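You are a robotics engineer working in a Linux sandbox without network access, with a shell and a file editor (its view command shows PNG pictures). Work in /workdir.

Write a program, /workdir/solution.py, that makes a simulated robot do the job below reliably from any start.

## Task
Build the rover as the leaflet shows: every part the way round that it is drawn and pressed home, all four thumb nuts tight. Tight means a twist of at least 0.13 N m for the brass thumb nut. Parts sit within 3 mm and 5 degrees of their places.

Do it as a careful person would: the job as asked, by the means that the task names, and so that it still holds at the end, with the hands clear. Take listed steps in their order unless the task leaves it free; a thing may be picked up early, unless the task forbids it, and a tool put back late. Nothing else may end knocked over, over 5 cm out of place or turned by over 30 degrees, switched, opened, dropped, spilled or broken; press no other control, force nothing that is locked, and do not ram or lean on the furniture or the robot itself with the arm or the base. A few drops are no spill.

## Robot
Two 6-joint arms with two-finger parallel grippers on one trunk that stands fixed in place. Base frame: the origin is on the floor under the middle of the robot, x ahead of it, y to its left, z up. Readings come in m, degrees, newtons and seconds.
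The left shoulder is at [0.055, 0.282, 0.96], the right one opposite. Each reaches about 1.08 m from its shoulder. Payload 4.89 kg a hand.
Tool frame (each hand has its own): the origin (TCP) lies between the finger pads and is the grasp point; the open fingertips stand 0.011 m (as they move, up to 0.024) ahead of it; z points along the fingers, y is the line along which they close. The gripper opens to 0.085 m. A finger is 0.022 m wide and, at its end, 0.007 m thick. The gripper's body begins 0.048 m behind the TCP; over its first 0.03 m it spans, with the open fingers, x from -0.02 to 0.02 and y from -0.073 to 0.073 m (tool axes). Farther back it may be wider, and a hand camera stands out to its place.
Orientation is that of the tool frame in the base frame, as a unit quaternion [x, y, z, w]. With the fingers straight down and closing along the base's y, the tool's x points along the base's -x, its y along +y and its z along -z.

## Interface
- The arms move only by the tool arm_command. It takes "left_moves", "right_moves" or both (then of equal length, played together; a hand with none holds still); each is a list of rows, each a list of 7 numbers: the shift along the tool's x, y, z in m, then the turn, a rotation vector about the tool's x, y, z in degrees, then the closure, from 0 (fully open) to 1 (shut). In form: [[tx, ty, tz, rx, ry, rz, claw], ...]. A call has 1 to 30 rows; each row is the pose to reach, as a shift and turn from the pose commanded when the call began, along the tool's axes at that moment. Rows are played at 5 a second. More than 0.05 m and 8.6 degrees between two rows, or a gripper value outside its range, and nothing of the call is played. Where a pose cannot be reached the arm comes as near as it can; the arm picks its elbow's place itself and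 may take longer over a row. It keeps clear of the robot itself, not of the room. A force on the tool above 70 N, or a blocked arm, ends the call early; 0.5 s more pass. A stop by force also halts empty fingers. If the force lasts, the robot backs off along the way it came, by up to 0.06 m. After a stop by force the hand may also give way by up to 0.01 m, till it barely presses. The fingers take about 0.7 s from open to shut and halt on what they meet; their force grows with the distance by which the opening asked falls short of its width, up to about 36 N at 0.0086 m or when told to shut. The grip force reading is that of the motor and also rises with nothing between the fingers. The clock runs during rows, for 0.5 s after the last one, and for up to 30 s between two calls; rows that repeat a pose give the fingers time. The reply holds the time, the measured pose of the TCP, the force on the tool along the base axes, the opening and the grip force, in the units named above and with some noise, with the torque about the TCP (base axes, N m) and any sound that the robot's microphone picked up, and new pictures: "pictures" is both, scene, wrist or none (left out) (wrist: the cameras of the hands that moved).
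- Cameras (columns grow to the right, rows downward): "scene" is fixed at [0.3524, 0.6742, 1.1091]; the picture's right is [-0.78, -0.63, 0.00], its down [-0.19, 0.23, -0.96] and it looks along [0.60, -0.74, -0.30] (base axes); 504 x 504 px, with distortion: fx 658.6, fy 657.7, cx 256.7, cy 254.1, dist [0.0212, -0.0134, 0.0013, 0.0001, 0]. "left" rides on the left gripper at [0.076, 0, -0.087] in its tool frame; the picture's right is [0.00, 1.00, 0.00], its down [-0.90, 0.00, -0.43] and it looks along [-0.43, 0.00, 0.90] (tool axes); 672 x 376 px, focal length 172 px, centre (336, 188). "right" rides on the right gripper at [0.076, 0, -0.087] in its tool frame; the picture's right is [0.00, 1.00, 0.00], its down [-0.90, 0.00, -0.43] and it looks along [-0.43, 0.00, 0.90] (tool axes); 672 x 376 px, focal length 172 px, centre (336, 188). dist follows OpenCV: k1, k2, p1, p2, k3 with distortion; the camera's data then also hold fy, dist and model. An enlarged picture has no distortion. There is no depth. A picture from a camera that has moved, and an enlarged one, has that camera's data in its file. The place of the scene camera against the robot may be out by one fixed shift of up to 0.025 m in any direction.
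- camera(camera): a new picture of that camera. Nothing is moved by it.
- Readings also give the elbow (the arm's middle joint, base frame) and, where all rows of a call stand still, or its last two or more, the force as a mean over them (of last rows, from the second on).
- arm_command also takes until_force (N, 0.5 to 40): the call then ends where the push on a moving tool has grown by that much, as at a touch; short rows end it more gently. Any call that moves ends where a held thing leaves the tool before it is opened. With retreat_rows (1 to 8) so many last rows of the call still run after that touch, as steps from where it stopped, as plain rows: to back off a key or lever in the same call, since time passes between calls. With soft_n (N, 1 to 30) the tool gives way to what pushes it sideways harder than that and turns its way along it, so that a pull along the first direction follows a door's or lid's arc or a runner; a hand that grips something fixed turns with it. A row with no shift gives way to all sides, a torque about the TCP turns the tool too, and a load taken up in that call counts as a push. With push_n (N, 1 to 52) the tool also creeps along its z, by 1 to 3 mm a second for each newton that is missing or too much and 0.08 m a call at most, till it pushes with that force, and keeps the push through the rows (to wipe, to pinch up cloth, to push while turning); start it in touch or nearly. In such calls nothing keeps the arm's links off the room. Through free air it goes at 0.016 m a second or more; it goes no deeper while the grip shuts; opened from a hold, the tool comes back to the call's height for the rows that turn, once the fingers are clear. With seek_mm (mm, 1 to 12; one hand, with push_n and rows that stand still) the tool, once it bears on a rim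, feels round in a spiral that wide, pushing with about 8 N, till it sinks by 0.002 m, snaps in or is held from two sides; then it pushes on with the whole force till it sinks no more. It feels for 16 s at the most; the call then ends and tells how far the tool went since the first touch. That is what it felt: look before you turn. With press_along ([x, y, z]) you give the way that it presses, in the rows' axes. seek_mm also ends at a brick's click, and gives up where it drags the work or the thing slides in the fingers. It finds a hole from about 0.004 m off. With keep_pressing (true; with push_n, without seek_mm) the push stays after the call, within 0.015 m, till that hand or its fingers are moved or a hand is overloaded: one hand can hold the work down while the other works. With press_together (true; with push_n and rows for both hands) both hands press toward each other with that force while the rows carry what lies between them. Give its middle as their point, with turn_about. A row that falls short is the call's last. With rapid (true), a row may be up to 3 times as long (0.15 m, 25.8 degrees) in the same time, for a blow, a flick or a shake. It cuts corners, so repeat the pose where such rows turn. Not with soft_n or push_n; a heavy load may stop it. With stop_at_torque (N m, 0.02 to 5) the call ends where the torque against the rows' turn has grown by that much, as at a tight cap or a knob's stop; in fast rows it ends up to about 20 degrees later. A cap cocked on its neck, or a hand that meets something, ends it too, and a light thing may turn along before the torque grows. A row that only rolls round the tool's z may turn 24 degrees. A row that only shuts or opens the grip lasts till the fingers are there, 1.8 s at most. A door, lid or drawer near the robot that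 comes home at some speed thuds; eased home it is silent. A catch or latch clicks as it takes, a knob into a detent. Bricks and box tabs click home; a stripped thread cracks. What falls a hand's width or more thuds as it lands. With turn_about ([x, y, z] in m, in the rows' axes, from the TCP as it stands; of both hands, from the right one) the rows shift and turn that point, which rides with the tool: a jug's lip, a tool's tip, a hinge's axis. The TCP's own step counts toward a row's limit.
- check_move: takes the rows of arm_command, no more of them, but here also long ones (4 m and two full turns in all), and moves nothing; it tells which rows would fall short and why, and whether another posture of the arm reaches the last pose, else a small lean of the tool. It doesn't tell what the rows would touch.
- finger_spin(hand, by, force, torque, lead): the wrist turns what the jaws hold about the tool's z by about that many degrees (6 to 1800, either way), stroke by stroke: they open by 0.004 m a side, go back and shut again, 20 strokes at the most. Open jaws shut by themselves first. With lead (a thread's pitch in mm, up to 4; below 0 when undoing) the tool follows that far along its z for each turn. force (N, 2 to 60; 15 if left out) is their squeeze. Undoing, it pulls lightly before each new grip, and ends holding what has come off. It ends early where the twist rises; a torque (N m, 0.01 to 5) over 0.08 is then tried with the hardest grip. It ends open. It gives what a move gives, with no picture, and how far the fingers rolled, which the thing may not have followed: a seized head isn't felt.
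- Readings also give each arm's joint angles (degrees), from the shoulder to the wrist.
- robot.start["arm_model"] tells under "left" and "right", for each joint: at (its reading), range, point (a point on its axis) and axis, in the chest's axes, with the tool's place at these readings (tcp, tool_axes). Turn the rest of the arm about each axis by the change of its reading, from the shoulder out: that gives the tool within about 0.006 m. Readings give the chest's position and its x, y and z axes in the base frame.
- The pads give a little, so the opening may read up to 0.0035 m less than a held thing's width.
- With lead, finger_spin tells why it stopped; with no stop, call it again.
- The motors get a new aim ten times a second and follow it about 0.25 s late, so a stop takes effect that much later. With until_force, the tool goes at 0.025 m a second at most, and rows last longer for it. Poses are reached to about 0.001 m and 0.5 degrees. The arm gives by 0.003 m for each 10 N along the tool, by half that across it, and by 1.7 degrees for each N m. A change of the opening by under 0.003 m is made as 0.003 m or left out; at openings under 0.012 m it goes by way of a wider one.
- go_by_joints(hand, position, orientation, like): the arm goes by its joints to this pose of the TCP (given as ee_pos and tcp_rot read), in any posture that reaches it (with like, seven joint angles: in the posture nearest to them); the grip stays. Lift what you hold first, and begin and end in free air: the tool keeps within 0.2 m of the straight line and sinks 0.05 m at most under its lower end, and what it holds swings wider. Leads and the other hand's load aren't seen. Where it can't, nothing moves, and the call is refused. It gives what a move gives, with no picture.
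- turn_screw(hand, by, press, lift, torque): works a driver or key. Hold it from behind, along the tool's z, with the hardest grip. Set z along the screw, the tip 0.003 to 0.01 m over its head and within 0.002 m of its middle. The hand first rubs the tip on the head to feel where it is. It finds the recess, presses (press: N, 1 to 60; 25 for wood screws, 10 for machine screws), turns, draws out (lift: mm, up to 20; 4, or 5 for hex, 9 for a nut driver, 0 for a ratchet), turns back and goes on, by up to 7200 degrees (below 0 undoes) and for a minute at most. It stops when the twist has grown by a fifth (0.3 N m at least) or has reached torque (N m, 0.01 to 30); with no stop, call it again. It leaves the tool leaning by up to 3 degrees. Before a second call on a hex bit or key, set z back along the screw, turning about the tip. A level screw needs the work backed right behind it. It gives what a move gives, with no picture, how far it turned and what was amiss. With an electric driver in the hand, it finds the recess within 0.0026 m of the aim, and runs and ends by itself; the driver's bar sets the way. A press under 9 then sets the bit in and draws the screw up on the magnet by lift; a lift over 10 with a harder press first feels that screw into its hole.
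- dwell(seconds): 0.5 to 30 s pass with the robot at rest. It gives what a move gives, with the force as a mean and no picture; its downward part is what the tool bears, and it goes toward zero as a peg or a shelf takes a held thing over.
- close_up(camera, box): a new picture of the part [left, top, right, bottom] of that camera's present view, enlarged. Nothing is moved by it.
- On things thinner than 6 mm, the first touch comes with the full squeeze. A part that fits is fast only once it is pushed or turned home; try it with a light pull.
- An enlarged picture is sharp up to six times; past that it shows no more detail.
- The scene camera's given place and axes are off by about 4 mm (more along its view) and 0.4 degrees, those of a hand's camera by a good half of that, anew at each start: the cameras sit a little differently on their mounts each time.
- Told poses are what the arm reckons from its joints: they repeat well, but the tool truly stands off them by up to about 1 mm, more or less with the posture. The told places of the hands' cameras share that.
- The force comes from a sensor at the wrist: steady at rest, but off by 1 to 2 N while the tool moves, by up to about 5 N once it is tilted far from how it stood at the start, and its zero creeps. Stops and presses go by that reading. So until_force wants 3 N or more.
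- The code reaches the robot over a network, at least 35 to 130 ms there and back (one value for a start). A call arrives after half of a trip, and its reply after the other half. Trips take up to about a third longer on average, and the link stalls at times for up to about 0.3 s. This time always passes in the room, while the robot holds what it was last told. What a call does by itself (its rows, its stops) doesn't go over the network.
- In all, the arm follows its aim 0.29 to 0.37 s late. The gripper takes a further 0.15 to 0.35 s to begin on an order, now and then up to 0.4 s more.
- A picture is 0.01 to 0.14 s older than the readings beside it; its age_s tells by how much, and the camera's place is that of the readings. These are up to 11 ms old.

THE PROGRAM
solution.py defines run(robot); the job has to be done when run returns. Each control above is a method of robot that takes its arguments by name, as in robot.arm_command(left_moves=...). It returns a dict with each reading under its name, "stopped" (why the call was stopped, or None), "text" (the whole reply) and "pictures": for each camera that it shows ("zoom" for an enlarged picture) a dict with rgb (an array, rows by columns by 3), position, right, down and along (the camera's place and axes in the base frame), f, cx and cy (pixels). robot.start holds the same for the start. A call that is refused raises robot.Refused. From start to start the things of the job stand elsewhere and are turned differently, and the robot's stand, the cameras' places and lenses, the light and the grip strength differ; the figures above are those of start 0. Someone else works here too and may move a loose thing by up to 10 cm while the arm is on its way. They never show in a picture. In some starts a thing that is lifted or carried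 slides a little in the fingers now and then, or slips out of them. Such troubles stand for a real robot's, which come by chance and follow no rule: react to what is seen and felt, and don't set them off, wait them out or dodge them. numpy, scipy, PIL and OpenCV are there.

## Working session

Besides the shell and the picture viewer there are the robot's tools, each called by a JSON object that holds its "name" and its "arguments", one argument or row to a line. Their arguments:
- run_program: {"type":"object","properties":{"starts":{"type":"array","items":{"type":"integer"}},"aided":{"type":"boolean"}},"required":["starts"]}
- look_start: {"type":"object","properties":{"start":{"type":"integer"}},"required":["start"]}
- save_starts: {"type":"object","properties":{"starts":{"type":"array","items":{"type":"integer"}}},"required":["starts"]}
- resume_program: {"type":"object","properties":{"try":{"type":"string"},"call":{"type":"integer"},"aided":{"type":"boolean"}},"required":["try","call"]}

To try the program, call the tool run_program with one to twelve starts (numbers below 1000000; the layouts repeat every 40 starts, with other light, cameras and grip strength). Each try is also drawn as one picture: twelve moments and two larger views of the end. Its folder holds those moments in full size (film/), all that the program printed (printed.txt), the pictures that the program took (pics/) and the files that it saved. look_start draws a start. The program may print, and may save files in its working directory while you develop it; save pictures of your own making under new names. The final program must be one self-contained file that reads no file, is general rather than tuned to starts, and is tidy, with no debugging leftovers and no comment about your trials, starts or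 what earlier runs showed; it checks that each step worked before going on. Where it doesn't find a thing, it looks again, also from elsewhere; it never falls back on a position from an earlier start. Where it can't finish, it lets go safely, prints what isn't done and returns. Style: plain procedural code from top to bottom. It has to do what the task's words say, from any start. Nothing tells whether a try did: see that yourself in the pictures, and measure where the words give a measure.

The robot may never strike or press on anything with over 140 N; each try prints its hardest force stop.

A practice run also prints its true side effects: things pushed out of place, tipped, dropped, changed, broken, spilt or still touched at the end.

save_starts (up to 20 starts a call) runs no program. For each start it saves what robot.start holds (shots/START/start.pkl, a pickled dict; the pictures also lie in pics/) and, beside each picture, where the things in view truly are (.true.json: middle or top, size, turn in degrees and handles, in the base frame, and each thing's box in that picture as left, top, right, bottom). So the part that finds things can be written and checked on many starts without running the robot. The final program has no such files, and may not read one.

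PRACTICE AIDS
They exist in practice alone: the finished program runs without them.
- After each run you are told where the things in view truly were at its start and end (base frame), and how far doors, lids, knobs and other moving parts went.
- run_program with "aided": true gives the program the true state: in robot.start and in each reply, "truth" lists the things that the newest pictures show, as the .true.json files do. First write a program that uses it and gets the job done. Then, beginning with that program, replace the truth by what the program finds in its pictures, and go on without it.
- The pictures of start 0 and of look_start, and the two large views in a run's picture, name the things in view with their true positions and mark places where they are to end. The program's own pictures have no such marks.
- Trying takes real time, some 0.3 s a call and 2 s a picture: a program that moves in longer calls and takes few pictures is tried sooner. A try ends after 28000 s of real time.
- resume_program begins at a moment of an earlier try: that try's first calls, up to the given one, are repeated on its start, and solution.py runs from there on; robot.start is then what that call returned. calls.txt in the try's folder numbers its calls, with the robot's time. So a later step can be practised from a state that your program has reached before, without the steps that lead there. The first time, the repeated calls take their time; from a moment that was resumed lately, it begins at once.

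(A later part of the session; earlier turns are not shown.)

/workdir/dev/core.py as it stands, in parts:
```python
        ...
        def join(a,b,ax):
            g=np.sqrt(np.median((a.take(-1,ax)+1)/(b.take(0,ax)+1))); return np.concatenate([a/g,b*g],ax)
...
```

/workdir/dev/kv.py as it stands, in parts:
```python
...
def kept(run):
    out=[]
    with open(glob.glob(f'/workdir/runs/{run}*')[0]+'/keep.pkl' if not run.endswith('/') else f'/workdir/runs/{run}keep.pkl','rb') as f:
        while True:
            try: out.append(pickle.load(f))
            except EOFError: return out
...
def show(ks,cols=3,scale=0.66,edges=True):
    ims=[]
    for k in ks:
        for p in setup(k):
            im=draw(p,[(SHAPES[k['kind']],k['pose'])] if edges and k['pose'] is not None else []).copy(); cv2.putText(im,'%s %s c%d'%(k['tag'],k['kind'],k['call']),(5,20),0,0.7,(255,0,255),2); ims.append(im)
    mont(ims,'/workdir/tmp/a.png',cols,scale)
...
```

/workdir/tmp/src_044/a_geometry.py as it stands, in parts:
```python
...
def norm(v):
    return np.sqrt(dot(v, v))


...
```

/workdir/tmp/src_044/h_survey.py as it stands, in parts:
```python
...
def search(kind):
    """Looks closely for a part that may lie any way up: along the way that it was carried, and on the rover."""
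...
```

View /workdir/tmp/a.png

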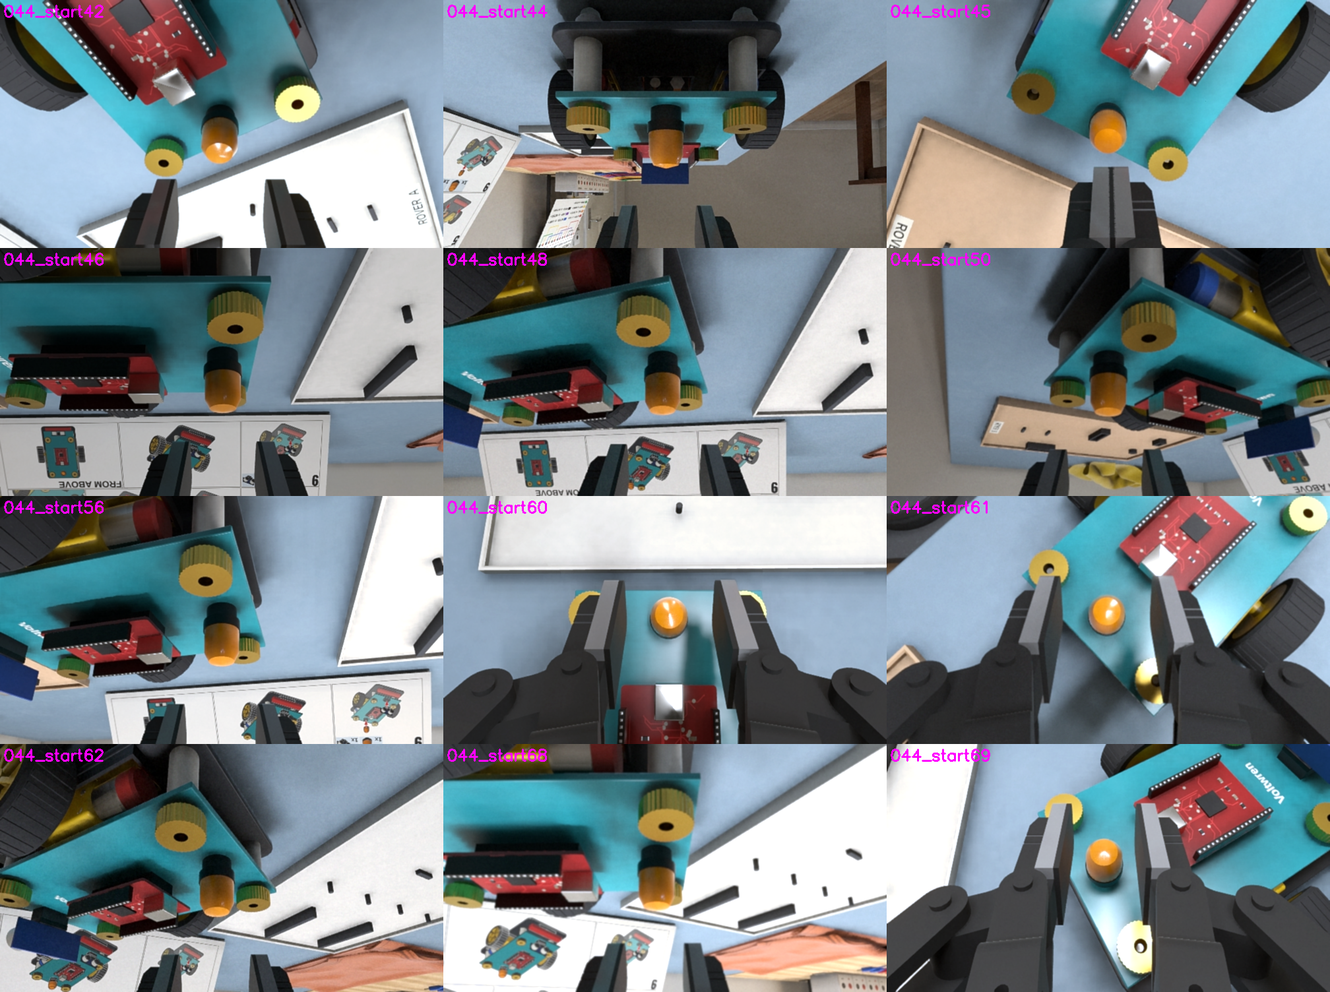

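```bash
cd /workdir; python - <<'E'
import re,glob
for f in sorted(glob.glob('runs/044_*/log.txt')):
    L=open(f).read().split('\n'); out=[]; cur=[]
    for i,l in enumerate(L):
        if ' at nut' in l: cur=[]; out.append(cur)
        m=re.search(r'stroke .*\] (-?\d+) (-?\d+) [\d.]+ \[',l)
        if m:
            st='stopped' in L[i-1]; T=float(re.search(r'T\[.*?, .*?, (.*?)\]',L[i-1]).group(1))
            cur.append((int(m.group(2))-int(m.group(1)),st,T))
    print(f[5:16],' | '.join('%d: '%sum(a for a,s,T in c)+' '.join('%d(%.2f)'%(a,T) for a,s,T in c if s) for c in out))
E
```

```text
044_start42 2115: 92(-0.14) 43(-0.02) | 2118: 128(-0.17) 10(-0.14) | 2045: 29(-0.11) 36(-0.18) | 2114: 118(-0.09) 17(-0.16)
044_start44 2099: 102(-0.15) 17(-0.15) | 2043: 28(-0.12) 34(0.00) | 2133: 143(-0.02) 10(-0.08) | 2048: 59(-0.14) 9(-0.18)
044_start45 2082: 87(-0.12) 15(-0.11) | 2012: 21(-0.05) 11(-0.10) | 2140: 156(-0.17) 4(-0.15) | 2034: 40(-0.15) 14(-0.12)
044_start46 2090: 95(-0.18) 15(-0.15) | 2100: 112(-0.06) 8(-0.15) | 2027: 34(-0.11) 13(-0.13) | 2087: 101(-0.09) 6(-0.17)
044_start48 2109: 107(-0.14) 22(-0.14) | 2098: 108(-0.13) 9(-0.16) | 2054: 61(-0.14) 13(-0.08) | 2083: 87(-0.08) 15(-0.10)
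044_start50 2116: 124(-0.11) 12(-0.11) | 2099: 115(-0.01) 4(-0.08) | 2051: 60(-0.07) 10(-0.16) | 2069: 76(-0.12) 13(-0.14)
044_start56 2111: 119(-0.16) 12(-0.07) | 2112: 122(-0.15) 11(-0.11) | 2036: 44(-0.10) 13(-0.10) | 2114: 125(-0.13) 9(-0.07)
044_start60 2113: 121(-0.11) 12(-0.11) | 2150: 133(-0.12) 37(-0.16) | 2047: 52(-0.12) 15(-0.14) | 2085: 90(-0.08) 15(-0.10)
044_start61 2127: 134(-0.10) 12(-0.09) | 2012: 11(-0.14) 21(-0.15) | 2148: 163(-0.17) 5(-0.15) | 2034: 45(-0.11) 9(-0.09)
044_start62 2146: 158(-0.16) 8(-0.03) | 2129: 142(-0.16) 7(-0.15) | 2061: 69(-0.12) 12(-0.14) | 2134: 127(-0.11) 27(-0.15)
044_start68 2098: 110(-0.16) 8(-0.08) | 2108: 119(-0.04) 9(-0.14) | 2037: 53(-0.17) 4(-0.12) | 2081: 95(-0.12) 6(-0.17)
044_start69 2084: 88(0.03) 16(-0.15) | 2118: 132(-0.11) 6(-0.16) | 2054: 65(-0.12) 9(-0.11) | 2101: 111(-0.05) 10(-0.15)
```

```bash
cd /workdir; sed -n '/MARK battery/,/MARK bumper/p' runs/044_start62/log.txt | grep -v "  >  " | cut -c1-200; echo; grep -B8 -A8 "fingers missed" runs/044_start61/log.txt | cut -c1-200; echo; grep -B12 -A1 "lamp has turned" runs/044_start42/log.txt | cut -c1-200
```

```text
 171 c129 === MARK battery cpu 47 real 397
 180 c134 examine bumper [591.8 -90.9 747.5] [-73.3  88.1 -48.6] -> [590.9 -91.5 747.6] [ 67.3  86.1 170. ] [0.73 0.73]
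 180 c134 plan right 20.2 None tilts [46, 45] [11.5 20.   3. ] [-45.  90.   0.]
 188 c136 pick bumper right width 18 32 last look [ 0.1 -0.1  0. ] [-0.  0.  0.] 0.70
 192 c138 gripped [ 0.3 -0.2  0.5] [ 0.1 -0.1 -0. ] 18.9
 198 c141 hold bumper [-0.3  0.5  0. ] [-0.2 -0.1  0.1] 0.42 slid [-0.6  0.2  4. ] [0.2 0.1 2. ] 0.65
 201 c142 put down [-0.7  0.  -2. ] [-0.  0.  0.]
 210 c148 examine bumper [ 780.6 -325.3  785. ] [ -0.1  -0.  -89.9] -> [ 780.8 -324.7  785.3] [ -2.6  -0.7 -89.8] [0.52]
 210 c148 plan right 6.4 0 tilts [60, 30] [35.7  0.  22.8] [  -0.    0. -150.]
 213 c150 pick bumper right width 15 29 last look [ 1.2 -0.5  0. ] [-0.  0.  0.] 0.66
 217 c152 gripped [ 0.4 -0.7 -0.3] [-0.1  0.3  0.1] 15.299999999999999
 219 c153 === MARK held cpu 54 real 463
 223 c155 hold bumper [-0.1  0.   0. ] [ 0.  -0.  -0.2] 0.82 slid [-2.1  0.  -0.7] [ 0.  -0.  -0.9] 0.85
 223 c156 rover [739.7  13.8 739.8] [-119.8    0.1    0.1] 0.56
 226 c158 hold bumper [-0.1  0.   0. ] [ 0.1 -0.  -0.1] 0.81 slid [-2.1  0.  -0.3] [ 0.  -0.   0.2] 0.84
 226 c159 rover [740.   13.7 740.1] [-119.8    0.     0. ] 0.56
 226 c159 lined up [ 0.2   0.34 10.96]
 228 c160 went in [0.12 1.73 2.56] [2.4, -2.2, 4.4]
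 228 c160 pressed [0.12 1.73 2.56] [2.4, -2.2, 4.4]
 232 c163 rover [740.   13.5 739.7] [-119.6    0.1    0.1] 0.59
 232 c163 steadying left room 90 tilt 44 [ 3.69 13.45]
 242 c167 holding [0.1 0.5 6.5] [-0.2 -1.  -0.4]
 242 c167 easiest right 0.9166666666666666 2.823536889901228
 245 c169 rover [740.3  13.5 739.5] [-119.5    0.    -0.1] 0.61
 250 c171 pushed [0.4 1.  5.4] [ 0.3 -0.3  0.1] [-6.4 -2.3 41.5] [ 1.6 -0.2 23.4]
 253 c172 pushed [0.2 1.1 5.5] [ 0.3 -0.1 -0.3] [-1.2  0.9 42.9] [ 1.7 -0.4 23.6]
 256 c173 pushed [0.2 1.2 5.4] [ 0.3 -0.1 -0.3] [-0.7  1.1 43. ] [ 1.3 -0.3 23.6]
 264 c177 TROUBLE the bumper rests on the rim of its socket
 264 c177 === MARK trouble cpu 56 real 539
 272 c204 rover in stock [738.   12.5 740. ] [-119.4    0.    -0. ] [0.44 0.46]
 272 c204 stock tan 51 lea 38 whi 28 cha 100 dec 46 whe 59 whe 52 red 46 blu 59 boa 43 sen 52 lam 42 nut 60 nut 56 nut 51 nut 49 spa 39 spa 42 spa 42 spa 41 bum 73 | doubtful
 282 c208 examine bumper [807.2 -22.7 769.3] [-118.6    2.5   -1.7] -> [805.9 -25.3 768.2] [-119.1   -2.2   -5.7] [0.72 0.34]
 282 c208 plan right 2.8 0 tilts [6, 0] [-0.   0.  26.9] [-180.    0.  180.]
 285 c210 pick bumper right width 15 29 last look [-0.2  0.2 -0.4] [-0.  0.  0.] 0.81
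 289 c212 gripped [ 0.   0.1 -0.5] [-0.2 -0.3 -0.3] 15.299999999999999
 290 c213 === MARK held cpu 62 real 602
 292 c215 hold bumper [-0.5 -0.1  0. ] [-0.3 -0.1  0.2] 0.81 slid [-0.8 -0.1  0.5] [-0.3 -0.1 -0.2] 0.82
 292 c216 rover [739.9  14.  739.4] [-119.4    0.1   -0. ] 0.53
 295 c218 hold bumper [-0.5 -0.1 -0. ] [-0.3 -0.1  0.2] 0.81 slid [-0.6 -0.1  0.1] [-0.3 -0.1  0.2] 0.81
 295 c219 rover [739.9  14.  739.3] [-119.4    0.1   -0. ] 0.54
 295 c219 lined up [ 0.46  0.23 10.77]
 297 c220 went in [-0.58  0.48  0.87] [0.8, -0.9, 2.3]
 297 c220 pressed [-0.58  0.48  0.87] [0.8, -0.9, 2.3]
 300 c223 rover [739.2  14.5 739.4] [-119.3    0.1   -0. ] 0.58
 300 c223 steadying left room 90 tilt 44 [ 3.69 13.41]
 310 c227 holding [0.5 0.2 6.5] [ 0.  -0.9 -0.3]
 310 c227 easiest right 0.9166666666666666 2.8263072675087475
 314 c229 rover [739.3  14.  739.5] [-119.3    0.    -0.1] 0.61
 318 c231 pushed [0.  0.3 1. ] [ 0.2  0.1 -0.3] [-10.4  -4.9  41.2] [ 2.2 -0.4 23.3]
 318 c231 pushed [0.  0.3 1. ] [ 0.2  0.1 -0.3] [-10.4  -4.9  41.2] [ 2.2 -0.4 23.3]
 318 c231 pushed [0.  0.3 1. ] [ 0.2  0.1 -0.3] [-10.4  -4.9  41.2] [ 2.2 -0.4 23.3]
 324 c235 rover [739.3  14.1 739.8] [-119.4    0.    -0. ] 0.59
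 324 c236 seated [-0.3  0.4 -0.6] [0.1 3.  0.1] 0.79 ['snap']
 324 c236 === MARK bumper cpu 65 real 659

 125 c75   >  {'left_moves': 9, 'until_force': 8} F[0.2, -0.4, 0.4] T[-0.03, -0.04, 0.0] o32.0 
 125 c75 put down [ 0.2  0.1 -0.2] [-0.  0.  0.]
 128 c77 === MARK place_chassis cpu 46 real 300
 133 c81 examine battery [851.1 413.8 746. ] [-86.8  -1.3   4.2] -> [852.1 414.1 744.8] [-87.6   0.    0. ] [0.56]
 133 c81 plan left 5.6 0 tilts [0, 0] [-0.   0.  30.4] [ 90.   0. 180.]
 136 c83 pick battery left width 26 31.0 last look [-0.2 -0.3 -0.1] [-0.  0.  0.] 0.70
 139 c84   >  {'left_moves': 8, 'until_force': 6} F[0.1, 0.2, 0.3] T[-0.02, 0.01, 0.01] o31.3 stopped in row 8
 139 c84 gripped [ 0.2 -0.7  3.1] [-0.  -0.2 -0. ] 31.3
 142 c86 TROUBLE the fingers missed the battery
 142 c86 === MARK trouble cpu 47 real 324
 149 c113 rover in stock [725.1  88.6 739.8] [-0.4 -0.   0.1] [0.49 0.49]
 149 c113 stock tan 41 lea 46 whi 32 cha 100 dec 41 whe 47 whe 60 red 59 blu 49 bat 43 boa 34 sen 52 lam 42 nut 49 nut 53 nut 47 nut 46 spa 46 spa 42 spa 43 spa 46 bum 67 | doubtful
 161 c118 in seat? battery [ 0.4 -2.4 -7.6] [ 1.2  3.8 -3.5] 0.10
 166 c122 examine battery [851.7 414.4 747.7] [-86.8  -1.7   4.6] -> [852.1 414.2 745. ] [-87.5  -0.   -0. ] [0.58]
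 166 c122 plan left 5.8 0 tilts [0, 0] [-0.   0.  30.4] [ 90.   0. 180.]
 170 c124 pick battery left width 26 31.0 last look [ 0.1 -0.  -0.3] [-0.  0.  0.] 0.70
 172 c125   >  {'left_moves': 8, 'until_force': 6} F[0.1, -0.5, 0.1] T[0.07, 0.03, -0.01] o30.4 

1292 c729 rover [786.2  84.1 739.8] [-180.    -0.3   -0.2] 0.47
1292 c730 seated [0.2 0.4 0.3] [ 0.  -0.3 -0. ] 0.58 ['snap']
1292 c730 === MARK sensor cpu 182 real 4467
1298 c734 examine lamp [ 935.6 -266.1  754.7] [128.3  83.9 137.6] -> [ 935.5 -266.2  755.1] [  28.1   80.2 -121.9] [0.45 0.45]
1298 c734 plan right 9.4 6 tilts [35, 60] [  0.  -19.3  17.2] [ -90.    0. -120.]
1302 c736 pick lamp right width 17.8 31.8 last look [-0.4  0.  -0.7] [-0.  0.  0.] 0.45
1304 c737   >  {'right_moves': 8, 'until_force': 6} F[0.6, 0.4, -0.2] T[-0.07, 0.08, -0.08] o32.0 
1305 c738 gripped [-0.   0.7  0.3] [ 0.1 -0.1  0.1] 17.6
1307 c739 === MARK held cpu 183 real 4485
1313 c741 hold lamp [-0.   0.1  0. ] [0.3 0.1 0.4] 0.23 slid [-0.5  0.1  0.7] [0.2 0.1 0.3] 0.23
1313 c742 rover [785.5  83.6 739.9] [-179.9   -0.1   -0.4] 0.52
1316 c744 hold lamp [-0.1  0.1 -0. ] [0.2 0.1 0.1] 0.17 slid [-0.1  0.2 -0.3] [ 0.1  0.1 -0.2] 0.17
1316 c744 TROUBLE the lamp has turned in the fingers
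1316 c744 === MARK trouble cpu 185 real 4506
```

```bash
cd /workdir; python - <<'E'
import re,glob,collections,numpy as np
H=collections.defaultdict(list);P=collections.defaultdict(list);E=collections.defaultdict(list);R=[]
for f in sorted(glob.glob('runs/04[014]_*/log.txt')):
    for l in open(f):
        m=re.search(r'hold ([a-z ]+?) \[.*\] ([\d.]+) slid .*\] ([\d.]+)$',l)
        if m: a,b=float(m.group(2)),float(m.group(3)); H[m.group(1)].append(b if b>1.1*a+.02 else a)
        m=re.search(r'pick ([a-z ]+?) (left|right) .*\] ([\d.]+)$',l)
        if m: P[m.group(1)].append(float(m.group(3)))
        m=re.search(r'examine ([a-z ]+?) \[.*\[([-\d. ]+)\]$',l)
        if m and '187' not in f: E[m.group(1)].append(max(map(float,m.group(2).split())))
        m=re.search(r' rover \[.*\] ([\d.]+)$',l)
        if m: R.append(float(m.group(1)))
for n,D in (('hold',H),('pick',P),('examine',E)):
    for k,v in D.items(): print(n,k,len(v),sorted(v)[:7],'med',np.median(v))
print('rover',len(R),sorted(R)[:20],np.median(R))
E
cd dev; cat > t45.py <<'E'
from kv import *
ks=[]
for run in sorted(glob.glob('/workdir/runs/044_*')):
    K=[k for k in kept(run.split('/')[-1]+'/') if k['tag']=='hold' and k['kind']=='lamp']
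    ks+=K[1:2] if '42' in run[-2:] else K[-1:]
show(ks)
E
python t45.py
```

```text
hold blue motor 51 [0.69, 0.7, 0.71, 0.71, 0.71, 0.71, 0.71] med 0.75
hold chassis 24 [0.52, 0.54, 0.54, 0.56, 0.57, 0.57, 0.58] med 0.605
hold battery 47 [0.53, 0.54, 0.55, 0.55, 0.55, 0.58, 0.59] med 0.71
hold bumper 61 [0.6, 0.62, 0.64, 0.65, 0.68, 0.69, 0.73] med 0.78
hold red motor 46 [0.68, 0.69, 0.69, 0.7, 0.71, 0.72, 0.73] med 0.75
hold wheel 92 [0.48, 0.5, 0.5, 0.5, 0.51, 0.51, 0.51] med 0.6
hold spacer 92 [0.32, 0.35, 0.36, 0.37, 0.37, 0.37, 0.37] med 0.45
hold deck 23 [0.49, 0.51, 0.51, 0.53, 0.53, 0.54, 0.54] med 0.56
hold nut 119 [0.42, 0.43, 0.43, 0.44, 0.45, 0.45, 0.45] med 0.54
hold board 22 [0.4, 0.4, 0.42, 0.42, 0.43, 0.43, 0.44] med 0.46499999999999997
hold sensor 61 [0.39, 0.41, 0.41, 0.42, 0.45, 0.45, 0.46] med 0.57
hold lamp 54 [0.17, 0.2, 0.22, 0.23, 0.24, 0.24, 0.3] med 0.54
pick blue motor 28 [0.01, 0.69, 0.7, 0.7, 0.71, 0.71, 0.71] med 0.73
pick chassis 25 [0.5, 0.52, 0.52, 0.53, 0.57, 0.58, 0.58] med 0.63
pick battery 27 [0.02, 0.63, 0.65, 0.66, 0.66, 0.66, 0.67] med 0.7
pick bumper 39 [0.05, 0.57, 0.57, 0.59, 0.62, 0.62, 0.63] med 0.74
pick red motor 23 [0.69, 0.71, 0.72, 0.72, 0.72, 0.72, 0.73] med 0.74
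pick wheel 47 [0.4, 0.5, 0.55, 0.58, 0.59, 0.6, 0.6] med 0.74
pick spacer 92 [0.24, 0.29, 0.29, 0.3, 0.3, 0.31, 0.32] med 0.39
pick deck 23 [0.52, 0.53, 0.54, 0.55, 0.56, 0.56, 0.57] med 0.61
pick nut 128 [0.02, 0.15, 0.49, 0.49, 0.5, 0.5, 0.51] med 0.59
pick board 24 [0.04, 0.41, 0.42, 0.43, 0.43, 0.44, 0.44] med 0.455
pick sensor 42 [0.01, 0.49, 0.52, 0.52, 0.53, 0.53, 0.54] med 0.6
pick lamp 32 [0.27, 0.29, 0.3, 0.35, 0.36, 0.41, 0.45] med 0.595
examine chassis 25 [0.48, 0.48, 0.49, 0.5, 0.5, 0.51, 0.52] med 0.55
examine blue motor 27 [0.63, 0.64, 0.66, 0.67, 0.67, 0.68, 0.69] med 0.71
examine battery 26 [0.56, 0.57, 0.58, 0.58, 0.58, 0.6, 0.61] med 0.63
examine bumper 48 [0.5, 0.52, 0.57, 0.58, 0.59, 0.6, 0.62] med 0.66
examine red motor 22 [0.59, 0.69, 0.69, 0.69, 0.69, 0.69, 0.7] med 0.71
examine wheel 46 [0.45, 0.49, 0.5, 0.51, 0.53, 0.56, 0.57] med 0.63
examine spacer 110 [0.4, 0.41, 0.41, 0.41, 0.42, 0.42, 0.42] med 0.475
examine deck 23 [0.43, 0.53, 0.54, 0.55, 0.55, 0.57, 0.58] med 0.6
examine nut 127 [0.03, 0.04, 0.04, 0.38, 0.47, 0.48, 0.49] med 0.6
examine board 24 [0.38, 0.39, 0.39, 0.39, 0.41, 0.41, 0.41] med 0.43
examine sensor 42 [0.47, 0.49, 0.51, 0.52, 0.52, 0.52, 0.53] med 0.6
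examine lamp 35 [0.45, 0.45, 0.45, 0.47, 0.47, 0.48, 0.48] med 0.55
rover 1408 [0.14, 0.15, 0.17, 0.19, 0.19, 0.2, 0.21, 0.21, 0.22, 0.22, 0.22, 0.22, 0.22, 0.22, 0.23, 0.23, 0.24, 0.24, 0.24, 0.24] 0.55
```

View /workdir/tmp/a.png

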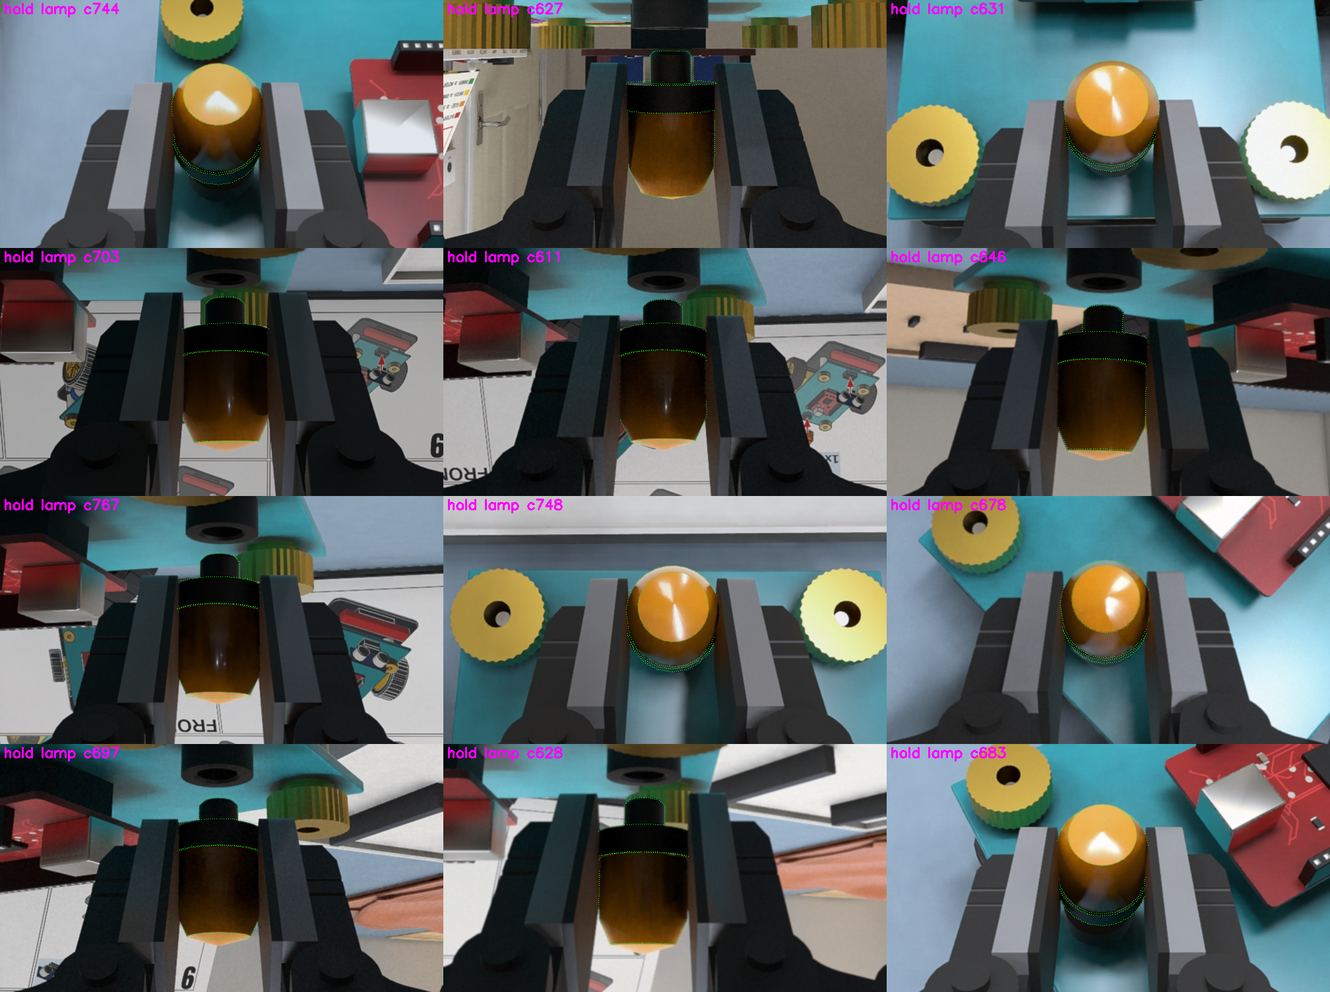

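```bash
cd /workdir; python - <<'E'
import re,glob,collections,numpy as np
low=[];sh=collections.defaultdict(list)
for f in sorted(glob.glob('runs/04[014]_*/log.txt')):
    L=open(f).read().split('\n'); kind=None; prev=None
    for i,l in enumerate(L):
        m=re.search(r'(examine|in seat\?) ([a-z ]+?) \[',l)
        if m: kind=m.group(2)
        m=re.search(r' rover \[(.*?)\] \[(.*?)\] ([\d.]+)$',l)
        if m:
            p=np.array(m.group(1).split(),float); y=float(m.group(2).split()[0])
            se='seated' in L[i+1]
            d=np.linalg.norm((p-prev[0])[:2]) if prev else 0
            if se and prev: sh[kind].append((round(d,1),round(abs((y-prev[1]+180)%360-180),1)))
            if float(m.group(3))<0.26: low.append((f[5:17],l.split()[1],kind,'seated' if se else L[i-1].split()[2:4],m.group(3),round(d,1)))
            prev=p,y
for x in low: print(*x)
for k,v in sh.items(): print(k,len(v),np.sort([a for a,b in v])[-4:],np.sort([b for a,b in v])[-4:])
E
```

```text
040_start160 c400 nut ['hold', 'nut'] 0.22 0.6
040_start41/ c189 blue motor ['hold', 'blue'] 0.22 9.9
040_start41/ c501 nut seated 0.23 0.5
040_start41/ c638 lamp ['hold', 'lamp'] 0.24 0.6
040_start41/ c641 lamp ['hold', 'lamp'] 0.23 0.4
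040_start41/ c647 lamp seated 0.22 0.4
041_start43/ c618 sensor ['hold', 'sensor'] 0.15 0.3
041_start49/ c380 nut seated 0.25 0.4
041_start49/ c473 nut seated 0.24 0.8
041_start51/ c388 deck seated 0.25 0.5
041_start51/ c433 nut seated 0.24 0.8
041_start51/ c479 nut seated 0.25 1.2
041_start51/ c525 nut seated 0.19 0.5
041_start51/ c648 lamp ['hold', 'lamp'] 0.25 0.8
041_start51/ c651 lamp ['hold', 'lamp'] 0.21 0.2
041_start51/ c657 lamp seated 0.25 0.3
041_start53/ c174 blue motor ['hold', 'blue'] 0.21 0.0
041_start53/ c330 deck seated 0.25 0.3
041_start59/ c583 sensor ['hold', 'sensor'] 0.14 1.1
041_start63/ c639 lamp ['hold', 'lamp'] 0.24 0.1
041_start64/ c449 nut ['holding', '[0.4'] 0.25 0.2
044_start42/ c714 sensor ['hold', 'sensor'] 0.19 0.2
044_start44/ c465 nut seated 0.22 0.5
044_start44/ c628 lamp ['hold', 'lamp'] 0.22 0.3
044_start46/ c509 nut ['nut', 'started'] 0.25 0.9
044_start46/ c704 lamp ['hold', 'lamp'] 0.24 0.1
044_start48/ c439 nut seated 0.22 0.4
044_start48/ c612 lamp ['hold', 'lamp'] 0.17 0.1
044_start56/ c426 nut seated 0.24 0.1
044_start61/ c430 nut seated 0.25 0.5
044_start61/ c457 nut ['hold', 'nut'] 0.20 1.0
044_start61/ c536 nut seated 0.25 0.7
battery 24 [0.9 0.9 0.9 1. ] [0.1 0.1 0.1 0.2]
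bumper 23 [0.5 0.5 0.5 0.6] [0.1 0.1 0.2 0.2]
red motor 23 [0.9 1.  1.1 1.2] [0.3 0.4 0.5 0.5]
blue motor 23 [0.9 1.  1.  1.1] [0.2 0.2 0.5 0.5]
wheel 46 [2.9 2.9 2.9 3.2] [0.3 0.4 0.4 0.4]
spacer 92 [0.6 0.9 1.1 2.9] [0.3 0.3 0.4 1.3]
deck 23 [0.3 0.4 0.5 0.5] [0.2 0.2 0.2 0.2]
nut 91 [1.6 1.7 1.7 2.4] [1.2 1.3 1.6 2. ]
board 22 [1.1 1.2 3.3 3.9] [0.4 0.4 0.4 0.4]
sensor 22 [0.7 0.7 0.7 0.9] [0.1 0.1 0.2 0.2]
lamp 22 [0.7 0.8 0.9 4.1] [0.4 0.4 0.4 0.7]
```

```bash
cd /workdir; ls runs | grep -E "start(17|25|57|65|97|105|137|145)$"; cat runs/030_start65/printed.txt | head; grep -E "spacer" runs/030_start65/log.txt | cut -c1-200 | head -30; cat dev/x3.py | head -40; ls dev/x*.py
```

```text
008_start17
008_start25
030_start65
031_start105
033_start57
034_start17
034_start25
034_start57
034_start65
035_start17
035_start57
035_start97
036_start57
037_start57
038_start57
039_start105
039_start25
039_start65
Mishap: the wheel did not go in
Mishap: the spacer was not found
Mishap: the spacer was not found
Mishap: the spacer was not found
Mishap: the spacer was not found
Mishap: the spacer is not where it was
Mishap: the spacer slipped in the fingers
Mishap: the nut cannot be brought to its seat from where it lay
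Mishap: the nut cannot be brought to its seat from where it lay
Mishap: the nut cannot be brought to its seat from where it lay
 410 c276 examine spacer [708.8 357.3 764.8] [-3.7 -0.   0.2] -> [706.  357.2 758.4] [-4.  0.  0.] [0.45 0.45 0.46]
 419 c278 pick spacer left width 12.9 26.9 last look [-0.3 -0.   0.1] [-0.  0.  0.] 0.41
 427 c283 hold spacer [-0.4 -0.1 -0.1] [-0.  -0.1 -0.1] 0.45 slid [ 0.6 -0.1 -1.7] [-0.  -0.1 -1. ] 0.47
 437 c291 === MARK spacer cpu 128 real 715
 443 c295 examine spacer [980.8 434.2 755.6] [-34.5  -1.3   1.4] -> [982.  435.8 754. ] [-18.6  -0.    0. ] [0.49 0.49 0.49]
 458 c297 pick spacer left width 12.9 26.9 last look [0. 0. 0.] [-0.  0.  0.] 0.42
 467 c302 hold spacer [ 0.3 -0.1 -0. ] [ 0.  -0.1 -0.2] 0.50 slid [ 0.4 -0.1 -0.2] [ 0.  -0.  -0.3] 0.51
 477 c310 === MARK spacer cpu 144 real 768
 535 c326 examine spacer [721.1 202.8 747.1] [-155.6   86.4  140. ] -> [720.3 202.5 746.2] [-100.7   78.4  -91.8] [0.4  0.4  0.41]
 552 c328 pick spacer right width 12.9 26.9 last look [ 1.8 -0.2  0.2] [-0.  0.  0.] 0.30
 562 c333 hold spacer [-0.7 -0.8 -0.1] [0.1 0.1 1.8] 0.52 slid [ 1.2 -0.8 -2.3] [-0.1 -0.   3.1] 0.58
 571 c341 === MARK spacer cpu 197 real 915
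 600 c353 TROUBLE the spacer was not found
 650 c384 in seat? spacer [ 0.  -1.4 -5.8] [-3.4 -5.6  6. ] 0.04
 678 c396 TROUBLE the spacer was not found
 726 c427 in seat? spacer [ 0.2 -1.   4. ] [ 2.8 -2.  -2. ] 0.03
 756 c439 TROUBLE the spacer was not found
 808 c470 in seat? spacer [-0.4 -0.9  2.4] [ -9.4   2.  -13.5] 0.02
 837 c482 TROUBLE the spacer was not found
 888 c513 in seat? spacer [0.5 1.3 4. ] [2.6 2.7 1. ] 0.03
 894 c517 examine spacer [ 707.  -165.   752.6] [ 92.   88.3 -92.1] -> [ 705.4 -164.4  753.4] [ 95.   54.3 -95.4] [0.17]
 894 c517 TROUBLE the spacer is not where it was
 932 c548 in seat? spacer [-0.6  0.9  3.7] [5.8 4.2 2.6] 0.03
 938 c552 examine spacer [761.6 230.6 762. ] [11.8  0.9 -3. ] -> [763.3 231.5 761.6] [ 12.7   0.6 -13.6] [0.5  0.49 0.5 ]
 946 c554 pick spacer left width 12.9 26.9 last look [ 0.2 -0.3  0.1] [-0.  0.  0.] 0.42
 951 c557 TROUBLE the spacer slipped in the fingers
 972 c588 in seat? spacer [0.4 0.3 4.4] [ 4.4 -0.2 -3.7] 0.03
1010 c598 examine spacer [781.5 220.3 747.6] [103.1  72.3  69.8] -> [781.9 219.7 745.9] [174.4  90.    0. ] [0.42 0.42 0.42]
1020 c600 pick spacer left width 12.9 26.9 last look [ 0.3 -0.   0.2] [-0.  0.  0.] 0.37
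1030 c605 hold spacer [-0.1 -0.1  0. ] [ 0.1 -0.   0.6] 0.48 slid [ 1.6 -0.  -2. ] [0.1 0.  2.6] 0.50
def experiment():
    global TRIES
    TRIES=2
    real_persist(get_bearings)
    tray=of_kind('white tray')[0]
    def rim(t): return abs(apply(inv(tray["pose"]), centre(t))[:2]) - [0.1083, 0.1383]
    thing=min(of_kind('spacer'),key=lambda t:abs(rim(t).max()))
    examine(thing); mark('rim',thing=thing)
    mode=int(NOW['robot'].start['pictures']['scene']['rgb'].sum())%2
    axis=int(np.argmax(rim(thing))); out=tray['pose'][:3,axis]*np.sign(apply(inv(tray["pose"]), centre(thing))[axis]); along=np.cross(Z,out)
    note('mode',mode,ps(inv(tray['pose'])@thing['pose']),out)
    hand='left'; pose=thing['pose'] if thing['pose'][2,2]>0 else thing['pose']@turn(X,180)
    up=pose[:3,2]
    cands=[placed(swing(Z,up)@tool_down(heading(along)+a),apply(pose,[0,0,(fingertip(13)+14-16)*MM])) for a in (0,180)]
    goal=min(cands,key=lambda g:abs(posture(hand,g)['roll']))
    CLAW[hand]=closure(24)
    travel(**{hand:raised(goal)})
    pics=[snap(hand,centre(thing),0.04)]
    def look(tag,t=1):
        ask('dwell',seconds=t); note(tag,ps(tool(hand)),force_on(hand),NOW[hand+'_torque'],opening(hand)); pics.append(snap(hand,centre(thing),0.05))
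    feel_along(hand,[raised(goal,0.022),goal],6); ask('dwell',seconds=1)
    grip(hand,0); look('gripped')
    foot_=apply(pose,[0,0,-0.012])
    if mode==0:
        glide(hand,shift(0,0,0.008)@tool(hand),0.002); look('up8'); look('wait',4); look('wait',8)
        glide(hand,shift(0,0,0.008)@tool(hand),0.002); look('up16'); look('wait',4)
    else:
        g0=tool(hand)
        for a,h in ((15,2),(30,4),(45,6),(-15,7),(0,8),(0,16)):
            glide(hand,shift(0,0,h*MM)@shift(*foot_)@turn(along,a)@shift(*-foot_)@g0,0.01,until_force=15); look('tilt %d %d'%(a,h))
    keep('x','spacer',pics,thing['pose'])
    note('end',opening(hand))
dev/x1.py
dev/x10.py
dev/x2.py
dev/x3.py
dev/x4.py
dev/x5.py
dev/x9.py
```

```bash
cd /workdir; grep -A4 "c554 pick spacer" runs/030_start65/log.txt | cut -c1-200; for r in 034_start25 034_start65 034_start17 039_start25 039_start65 039_start105 031_start105; do echo == $r; grep -v "  >  " runs/$r/log.txt | grep -v -E "calibrated|stock" | cut -c1-190 | head -14; done
```

```text
 946 c554 pick spacer left width 12.9 26.9 last look [ 0.2 -0.3  0.1] [-0.  0.  0.] 0.42
 948 c555   >  {'left_moves': 8, 'until_force': 6} F[-0.6, -1.2, 0.0] T[0.13, -0.08, 0.03] o26.7 
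 950 c556 gripped [ 0.1 -0.9 -0.2] [ 0.1  0.5 -0. ] 13.2
 951 c557   >  {'left_moves': 3} F[-0.7, -0.9, -0.4] T[0.11, -0.11, 0.01] o0.0 stopped in row 2: the held thing left the tool
 951 c557 TROUBLE the spacer slipped in the fingers
== 034_start25
  70 c48 examine spacer [719.5 199.5 746.8] [78.2  2.8 89.1] -> [720.3 201.9 746.9] [77.6 16.  90.3] [0.43 0.43 0.43]
  76 c52 examine spacer [981.5 435.3 755.2] [-8.7 -0.2  1.3] -> [982.4 435.4 753.6] [-1.8 -0.   0. ] [0.48 0.49 0.48]
  76 c52 spacer [707.4 356.  762.4] [-7.9 -1.3 -0.2] False
  76 c52 spacer [765.3 233.9 763.7] [-12.7  -3.5   1.4] True
  76 c52 spacer [720.3 201.9 746.9] [77.6 16.  90.3] False
  76 c52 spacer [982.4 435.4 753.6] [-1.8 -0.   0. ] False
  83 c56 examine spacer [765.3 233.9 763.7] [-12.7  -3.5   1.4] -> [765.7 233.5 760.7] [ 1.6 -7.   0.1] [0.49 0.48 0.49]
  83 c56 mode 1 [106.7 -69.   20.7] [91.4 -7.   0.1]
  83 c56 plan left [  0.    0.  -16.9] [-90.   0.   0.]
  83 c56 steadying right room -42 tilt 20 [inf]
  83 c56 Traceback (most recent call last):
  File "solution.py", line 2206, in run
    NOW.update(robot.start,robot=Spy(robot),leaflet=ground_of(of_kind('leaflet'))); experiment(**extra)
                                                                                    ~~~~~~~~~~^^^^^^^^^
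== 034_start65
  69 c48 examine spacer [765.4 233.  758.9] [ 7.3 -1.   0.6] -> [765.6 234.1 759.5] [ 5.6 -6.7  0.6] [0.48 0.48 0.48]
  69 c48 spacer [707.9 356.7 761.9] [12.8 -0.   0.9] False
  69 c48 spacer [981.3 434.1 755. ] [-9.4 -0.   1.7] False
  69 c48 spacer [722.  202.  751.4] [77.3 -7.  90.5] False
  69 c48 spacer [765.6 234.1 759.5] [ 5.6 -6.7  0.6] True
  74 c52 examine spacer [765.6 234.1 759.5] [ 5.6 -6.7  0.6] -> [765.6 233.9 759.9] [ 4.8 -6.8  0.6] [0.49 0.48 0.49]
  74 c52 mode 1 [106.8 -69.3  19.9] [94.9 -6.8  0.6]
  74 c52 plan left [  0.    0.  -16.9] [-90.   0.   0.]
  74 c52 steadying right room -42 tilt 20 [inf]
  74 c52 Traceback (most recent call last):
  File "solution.py", line 2206, in run
    NOW.update(robot.start,robot=Spy(robot),leaflet=ground_of(of_kind('leaflet'))); experiment(**extra)
                                                                                    ~~~~~~~~~~^^^^^^^^^
  File "solution.py", line 2229, in experiment
== 034_start17
  71 c49 examine spacer [609.2 191.1 761.3] [2.8 0.8 1.9] -> [608.9 191.8 759.5] [15.5  0.   0. ] [0.49 0.48 0.49]
  77 c53 examine spacer [599.2 256.2 762.1] [16.3  0.1  6.6] -> [605.1 291.8 759.5] [ 4.4 -0.   0. ] [0.48 0.44 0.51]
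  84 c57 examine spacer [777.5  47.  757.7] [-3.9  1.4 86.2] -> [778.3  48.5 758.3] [-4.6  0.  90. ] [0.09]
  84 c57 spacer [824.4 159.2 760.1] [-8.5  0.3 -0.2] False
  84 c57 spacer [608.9 191.8 759.5] [15.5  0.   0. ] False
  84 c57 spacer [605.1 291.8 759.5] [ 4.4 -0.   0. ] False
  88 c61 examine spacer [605.1 291.8 759.5] [ 4.4 -0.   0. ] -> [605.  291.6 759.2] [ 7.7 -0.   0. ] [0.53 0.53]
  88 c61 mode 1 [ -51.1 -129.7   19.2] [97.8  0.  -0. ]
  88 c61 plan left [  0.    0.  -21.9] [-90.   0.   0.]
  88 c61 steadying right room -95 tilt 20 [inf]
  88 c61 Traceback (most recent call last):
  File "solution.py", line 2206, in run
    NOW.update(robot.start,robot=Spy(robot),leaflet=ground_of(of_kind('leaflet'))); experiment(**extra)
                                                                                    ~~~~~~~~~~^^^^^^^^^
== 039_start25
  32 c43 tray [834.4 339.4 740. ] [-89.8   0.   -0. ]
  72 c48 examine spacer [766.  232.8 763.1] [-8.2 -7.  -0.8] -> [765.7 233.6 760.3] [-4.9 -6.9 -0.7] [0.49 0.49 0.49]
  72 c48 wedged True 0.0015377986044528696
  72 c48 [765.7 230.7 781. ] [ 90.6   0.  172. ]
  77 c50 pick spacer left width 12.9 26.9 last look [ 0.1 -0.   0.2] [-0.  0.  0.] 0.48
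  81 c52 gripped [-0.7  0.3  0.9] [ 0.2 -0.   0.1] 13.6
  84 c54   > dwell {'seconds': 1} 
  84 c54 TROUBLE the spacer slipped in the fingers
 117 c86 examine spacer [765.8 211.7 758.1] [7.6 1.6 2.4] -> [766.6 210.8 760.3] [-18.    3.9   4.4] [0.46 0.46]
 124 c90 examine spacer [981.7 435.3 753.4] [-4.1  0.3  1.6] -> [982.2 435.4 753.6] [-3.1 -0.  -0. ] [0.46 0.46 0.46]
 131 c94 examine spacer [835.4 101.3 752.3] [93.8 -2.3 94.3] -> [835.4 101.3 752.3] [93.8 -2.3 94.3] [0.]
 136 c98 examine spacer [708.4 281.7 752.5] [24.   9.  94.8] -> [716.4 287.4 751.6] [25.2 -0.  90. ] [0.21 0.43 0.43]
 136 c98 tray [828.9 338.  740. ] [-89.3   0.    0. ]
 142 c102 examine spacer [982.2 435.4 753.6] [-3.1 -0.  -0. ] -> [982.5 435.4 753.2] [ 2.8 -0.  -0. ] [0.46 0.46 0.46]
== 039_start65
  68 c47 examine spacer [982.1 434.  754.6] [ 1.  -0.   1.2] -> [982.3 435.7 753.7] [-6.6 -0.   0. ] [0.47 0.47 0.47]
  75 c51 examine spacer [718.7 199.  743.7] [78.3  4.4 92.9] -> [720.2 202.4 746.5] [77.4 -0.  90. ] [0.41 0.42 0.42]
  80 c55 examine spacer [764.4 232.5 756.3] [12.9 -0.4 -0.7] -> [765.9 233.8 759.9] [-0.7 -7.3 -0.2] [0.28 0.49 0.5 ]
  80 c55 tray [835.1 340.8 740. ] [-90.   0.   0.]
  86 c59 examine spacer [765.9 233.8 759.9] [-0.7 -7.3 -0.2] -> [765.6 234.2 759.9] [ 4.4 -6.6  0.8] [0.48 0.48 0.48]
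  86 c59 wedged True 0.0015770870702753875
  86 c59 [765.5 233.1 781.6] [ 87.9   0.  171.7]
  92 c61 pick spacer left width 12.9 26.9 last look [-0.  -0.1  0.2] [-0.  0.  0.] 0.47
  96 c63 gripped [-0.4  0.7  2.1] [ 0.1 -0.3 -0. ] 0.0
  98 c65 TROUBLE the fingers missed the spacer
 134 c97 examine spacer [665.2 279.5 746.2] [76.2 -5.  91.4] -> [665.1 281.2 746.1] [75.2 -0.  90. ] [0.42 0.42 0.42]
 141 c101 examine spacer [720.1 186.7 747.7] [91.6 -7.2 92.9] -> [719.6 188.8 746.1] [90.9 -0.  90. ] [0.41 0.41 0.41]
 141 c101 tray [830.7 342.4 740. ] [-89.8   0.    0. ]
 148 c105 examine spacer [982.8 434.2 753.8] [ 2.2 -0.2 -0.1] -> [982.5 435.8 753. ] [ 2.5  0.  -0. ] [0.45 0.45 0.45]
== 039_start105
  68 c48 examine spacer [767.2 234.3 761. ] [ 1.5 -6.7  0.4] -> [765.8 233.9 760.1] [-1.  -7.3 -0.2] [0.48 0.47 0.48]
  68 c48 tray [835.6 340.3 740. ] [-90.4   0.    0. ]
  74 c52 examine spacer [765.8 233.9 760.1] [-1.  -7.3 -0.2] -> [765.8 234.  760.2] [-0.6 -7.  -0.1] [0.5  0.49 0.49]
  74 c52 wedged True 0.0015128685144007586
  74 c52 [765.8 231.3 779.5] [ 90.5   0.  172. ]
  80 c54 pick spacer left width 12.9 26.9 last look [ 0.3 -0.1  0.1] [-0.  0.  0.] 0.46
  84 c56 gripped [ 0.  -0.8  0.2] [ 0.  -0.1  0.2] 13.299999999999999
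  86 c59   > dwell {'seconds': 1} stops so far: 1, the hardest at 70 N | stopped: the force on the tool passed its limit at 70 N (the readings are from after the stop)
  86 c59 TROUBLE the spacer slipped in the fingers
  87 c60 TROUBLE the arm did not get there
 122 c92 examine spacer [729.1 160.3 747.2] [90.3 -8.8 90.5] -> [728.7 160.8 746.2] [90.5 -0.  90. ] [0.41 0.41 0.41]
 127 c96 examine deck [891.  337.9 757.9] [6.9 0.4 1.1] -> [890.5 339.2 756.6] [-173.3    0.    -0. ] [0.45]
 132 c100 examine spacer [767.5 214.1 754.2] [4.7 2.4 1.2] -> [765.  212.5 762.2] [ -1.4   3.3 -11.3] [0.21 0.45]
 141 c104 examine red motor [1035.2 -392.1  764.8] [  89.6    0.4 -175.9] -> [1039.3 -395.6  751.1] [  91.6   -9.5 -179.5] [-0.21]
== 031_start105
  65 c46 examine spacer [721.8 202.7 749.4] [-101.3   68.7  -91.2] -> [720.4 202.6 746.3] [-12.6  90.    0. ] [0.41 0.41 0.42]
  80 c50 relief 0.01
  80 c50 examine nut [917.8 -50.8 745. ] [-113.    17.9    4. ] -> [916.1 -50.7 740.1] [-0.1  0.   0. ] [0.45 0.57]
  87 c54 relief 0.01
  87 c54 examine nut [872.5 -50.6 744.3] [-110.4   11.3    2.6] -> [871.5 -50.9 740.2] [173.  -0.   0.] [0.65 0.65]
  92 c58 relief 0.01
  92 c58 examine nut [ 721.9 -251.9  745.3] [-3.9 -0.6 -2.1] -> [ 722.  -252.9  745.4] [118.  -0.  -0.] [0.42 0.43 0.44]
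 102 c62 relief 0.32
 102 c62 examine nut [1067.  -168.6  739.5] [-1.1 -1.   0.2] -> [1068.9 -169.5  750.7] [169.2  -0.  180. ] [0.6  0.59]
 102 c62 TROUBLE no move
 102 c62 === MARK trouble cpu 80 real 239
 136 c93 examine spacer [766.9 233.5 762.4] [-2.7 -6.6  0.3] -> [765.8 234.  759.9] [ 1.9 -7.4  0.2] [0.47 0.47 0.47]
 150 c97 examine spacer [722.2 202.3 748.4] [-102.6   64.9   89.9] -> [720.9 202.2 746.3] [-103.    70.1   92. ] [0.34 0.34 0.35]
 165 c101 relief 0.33
```

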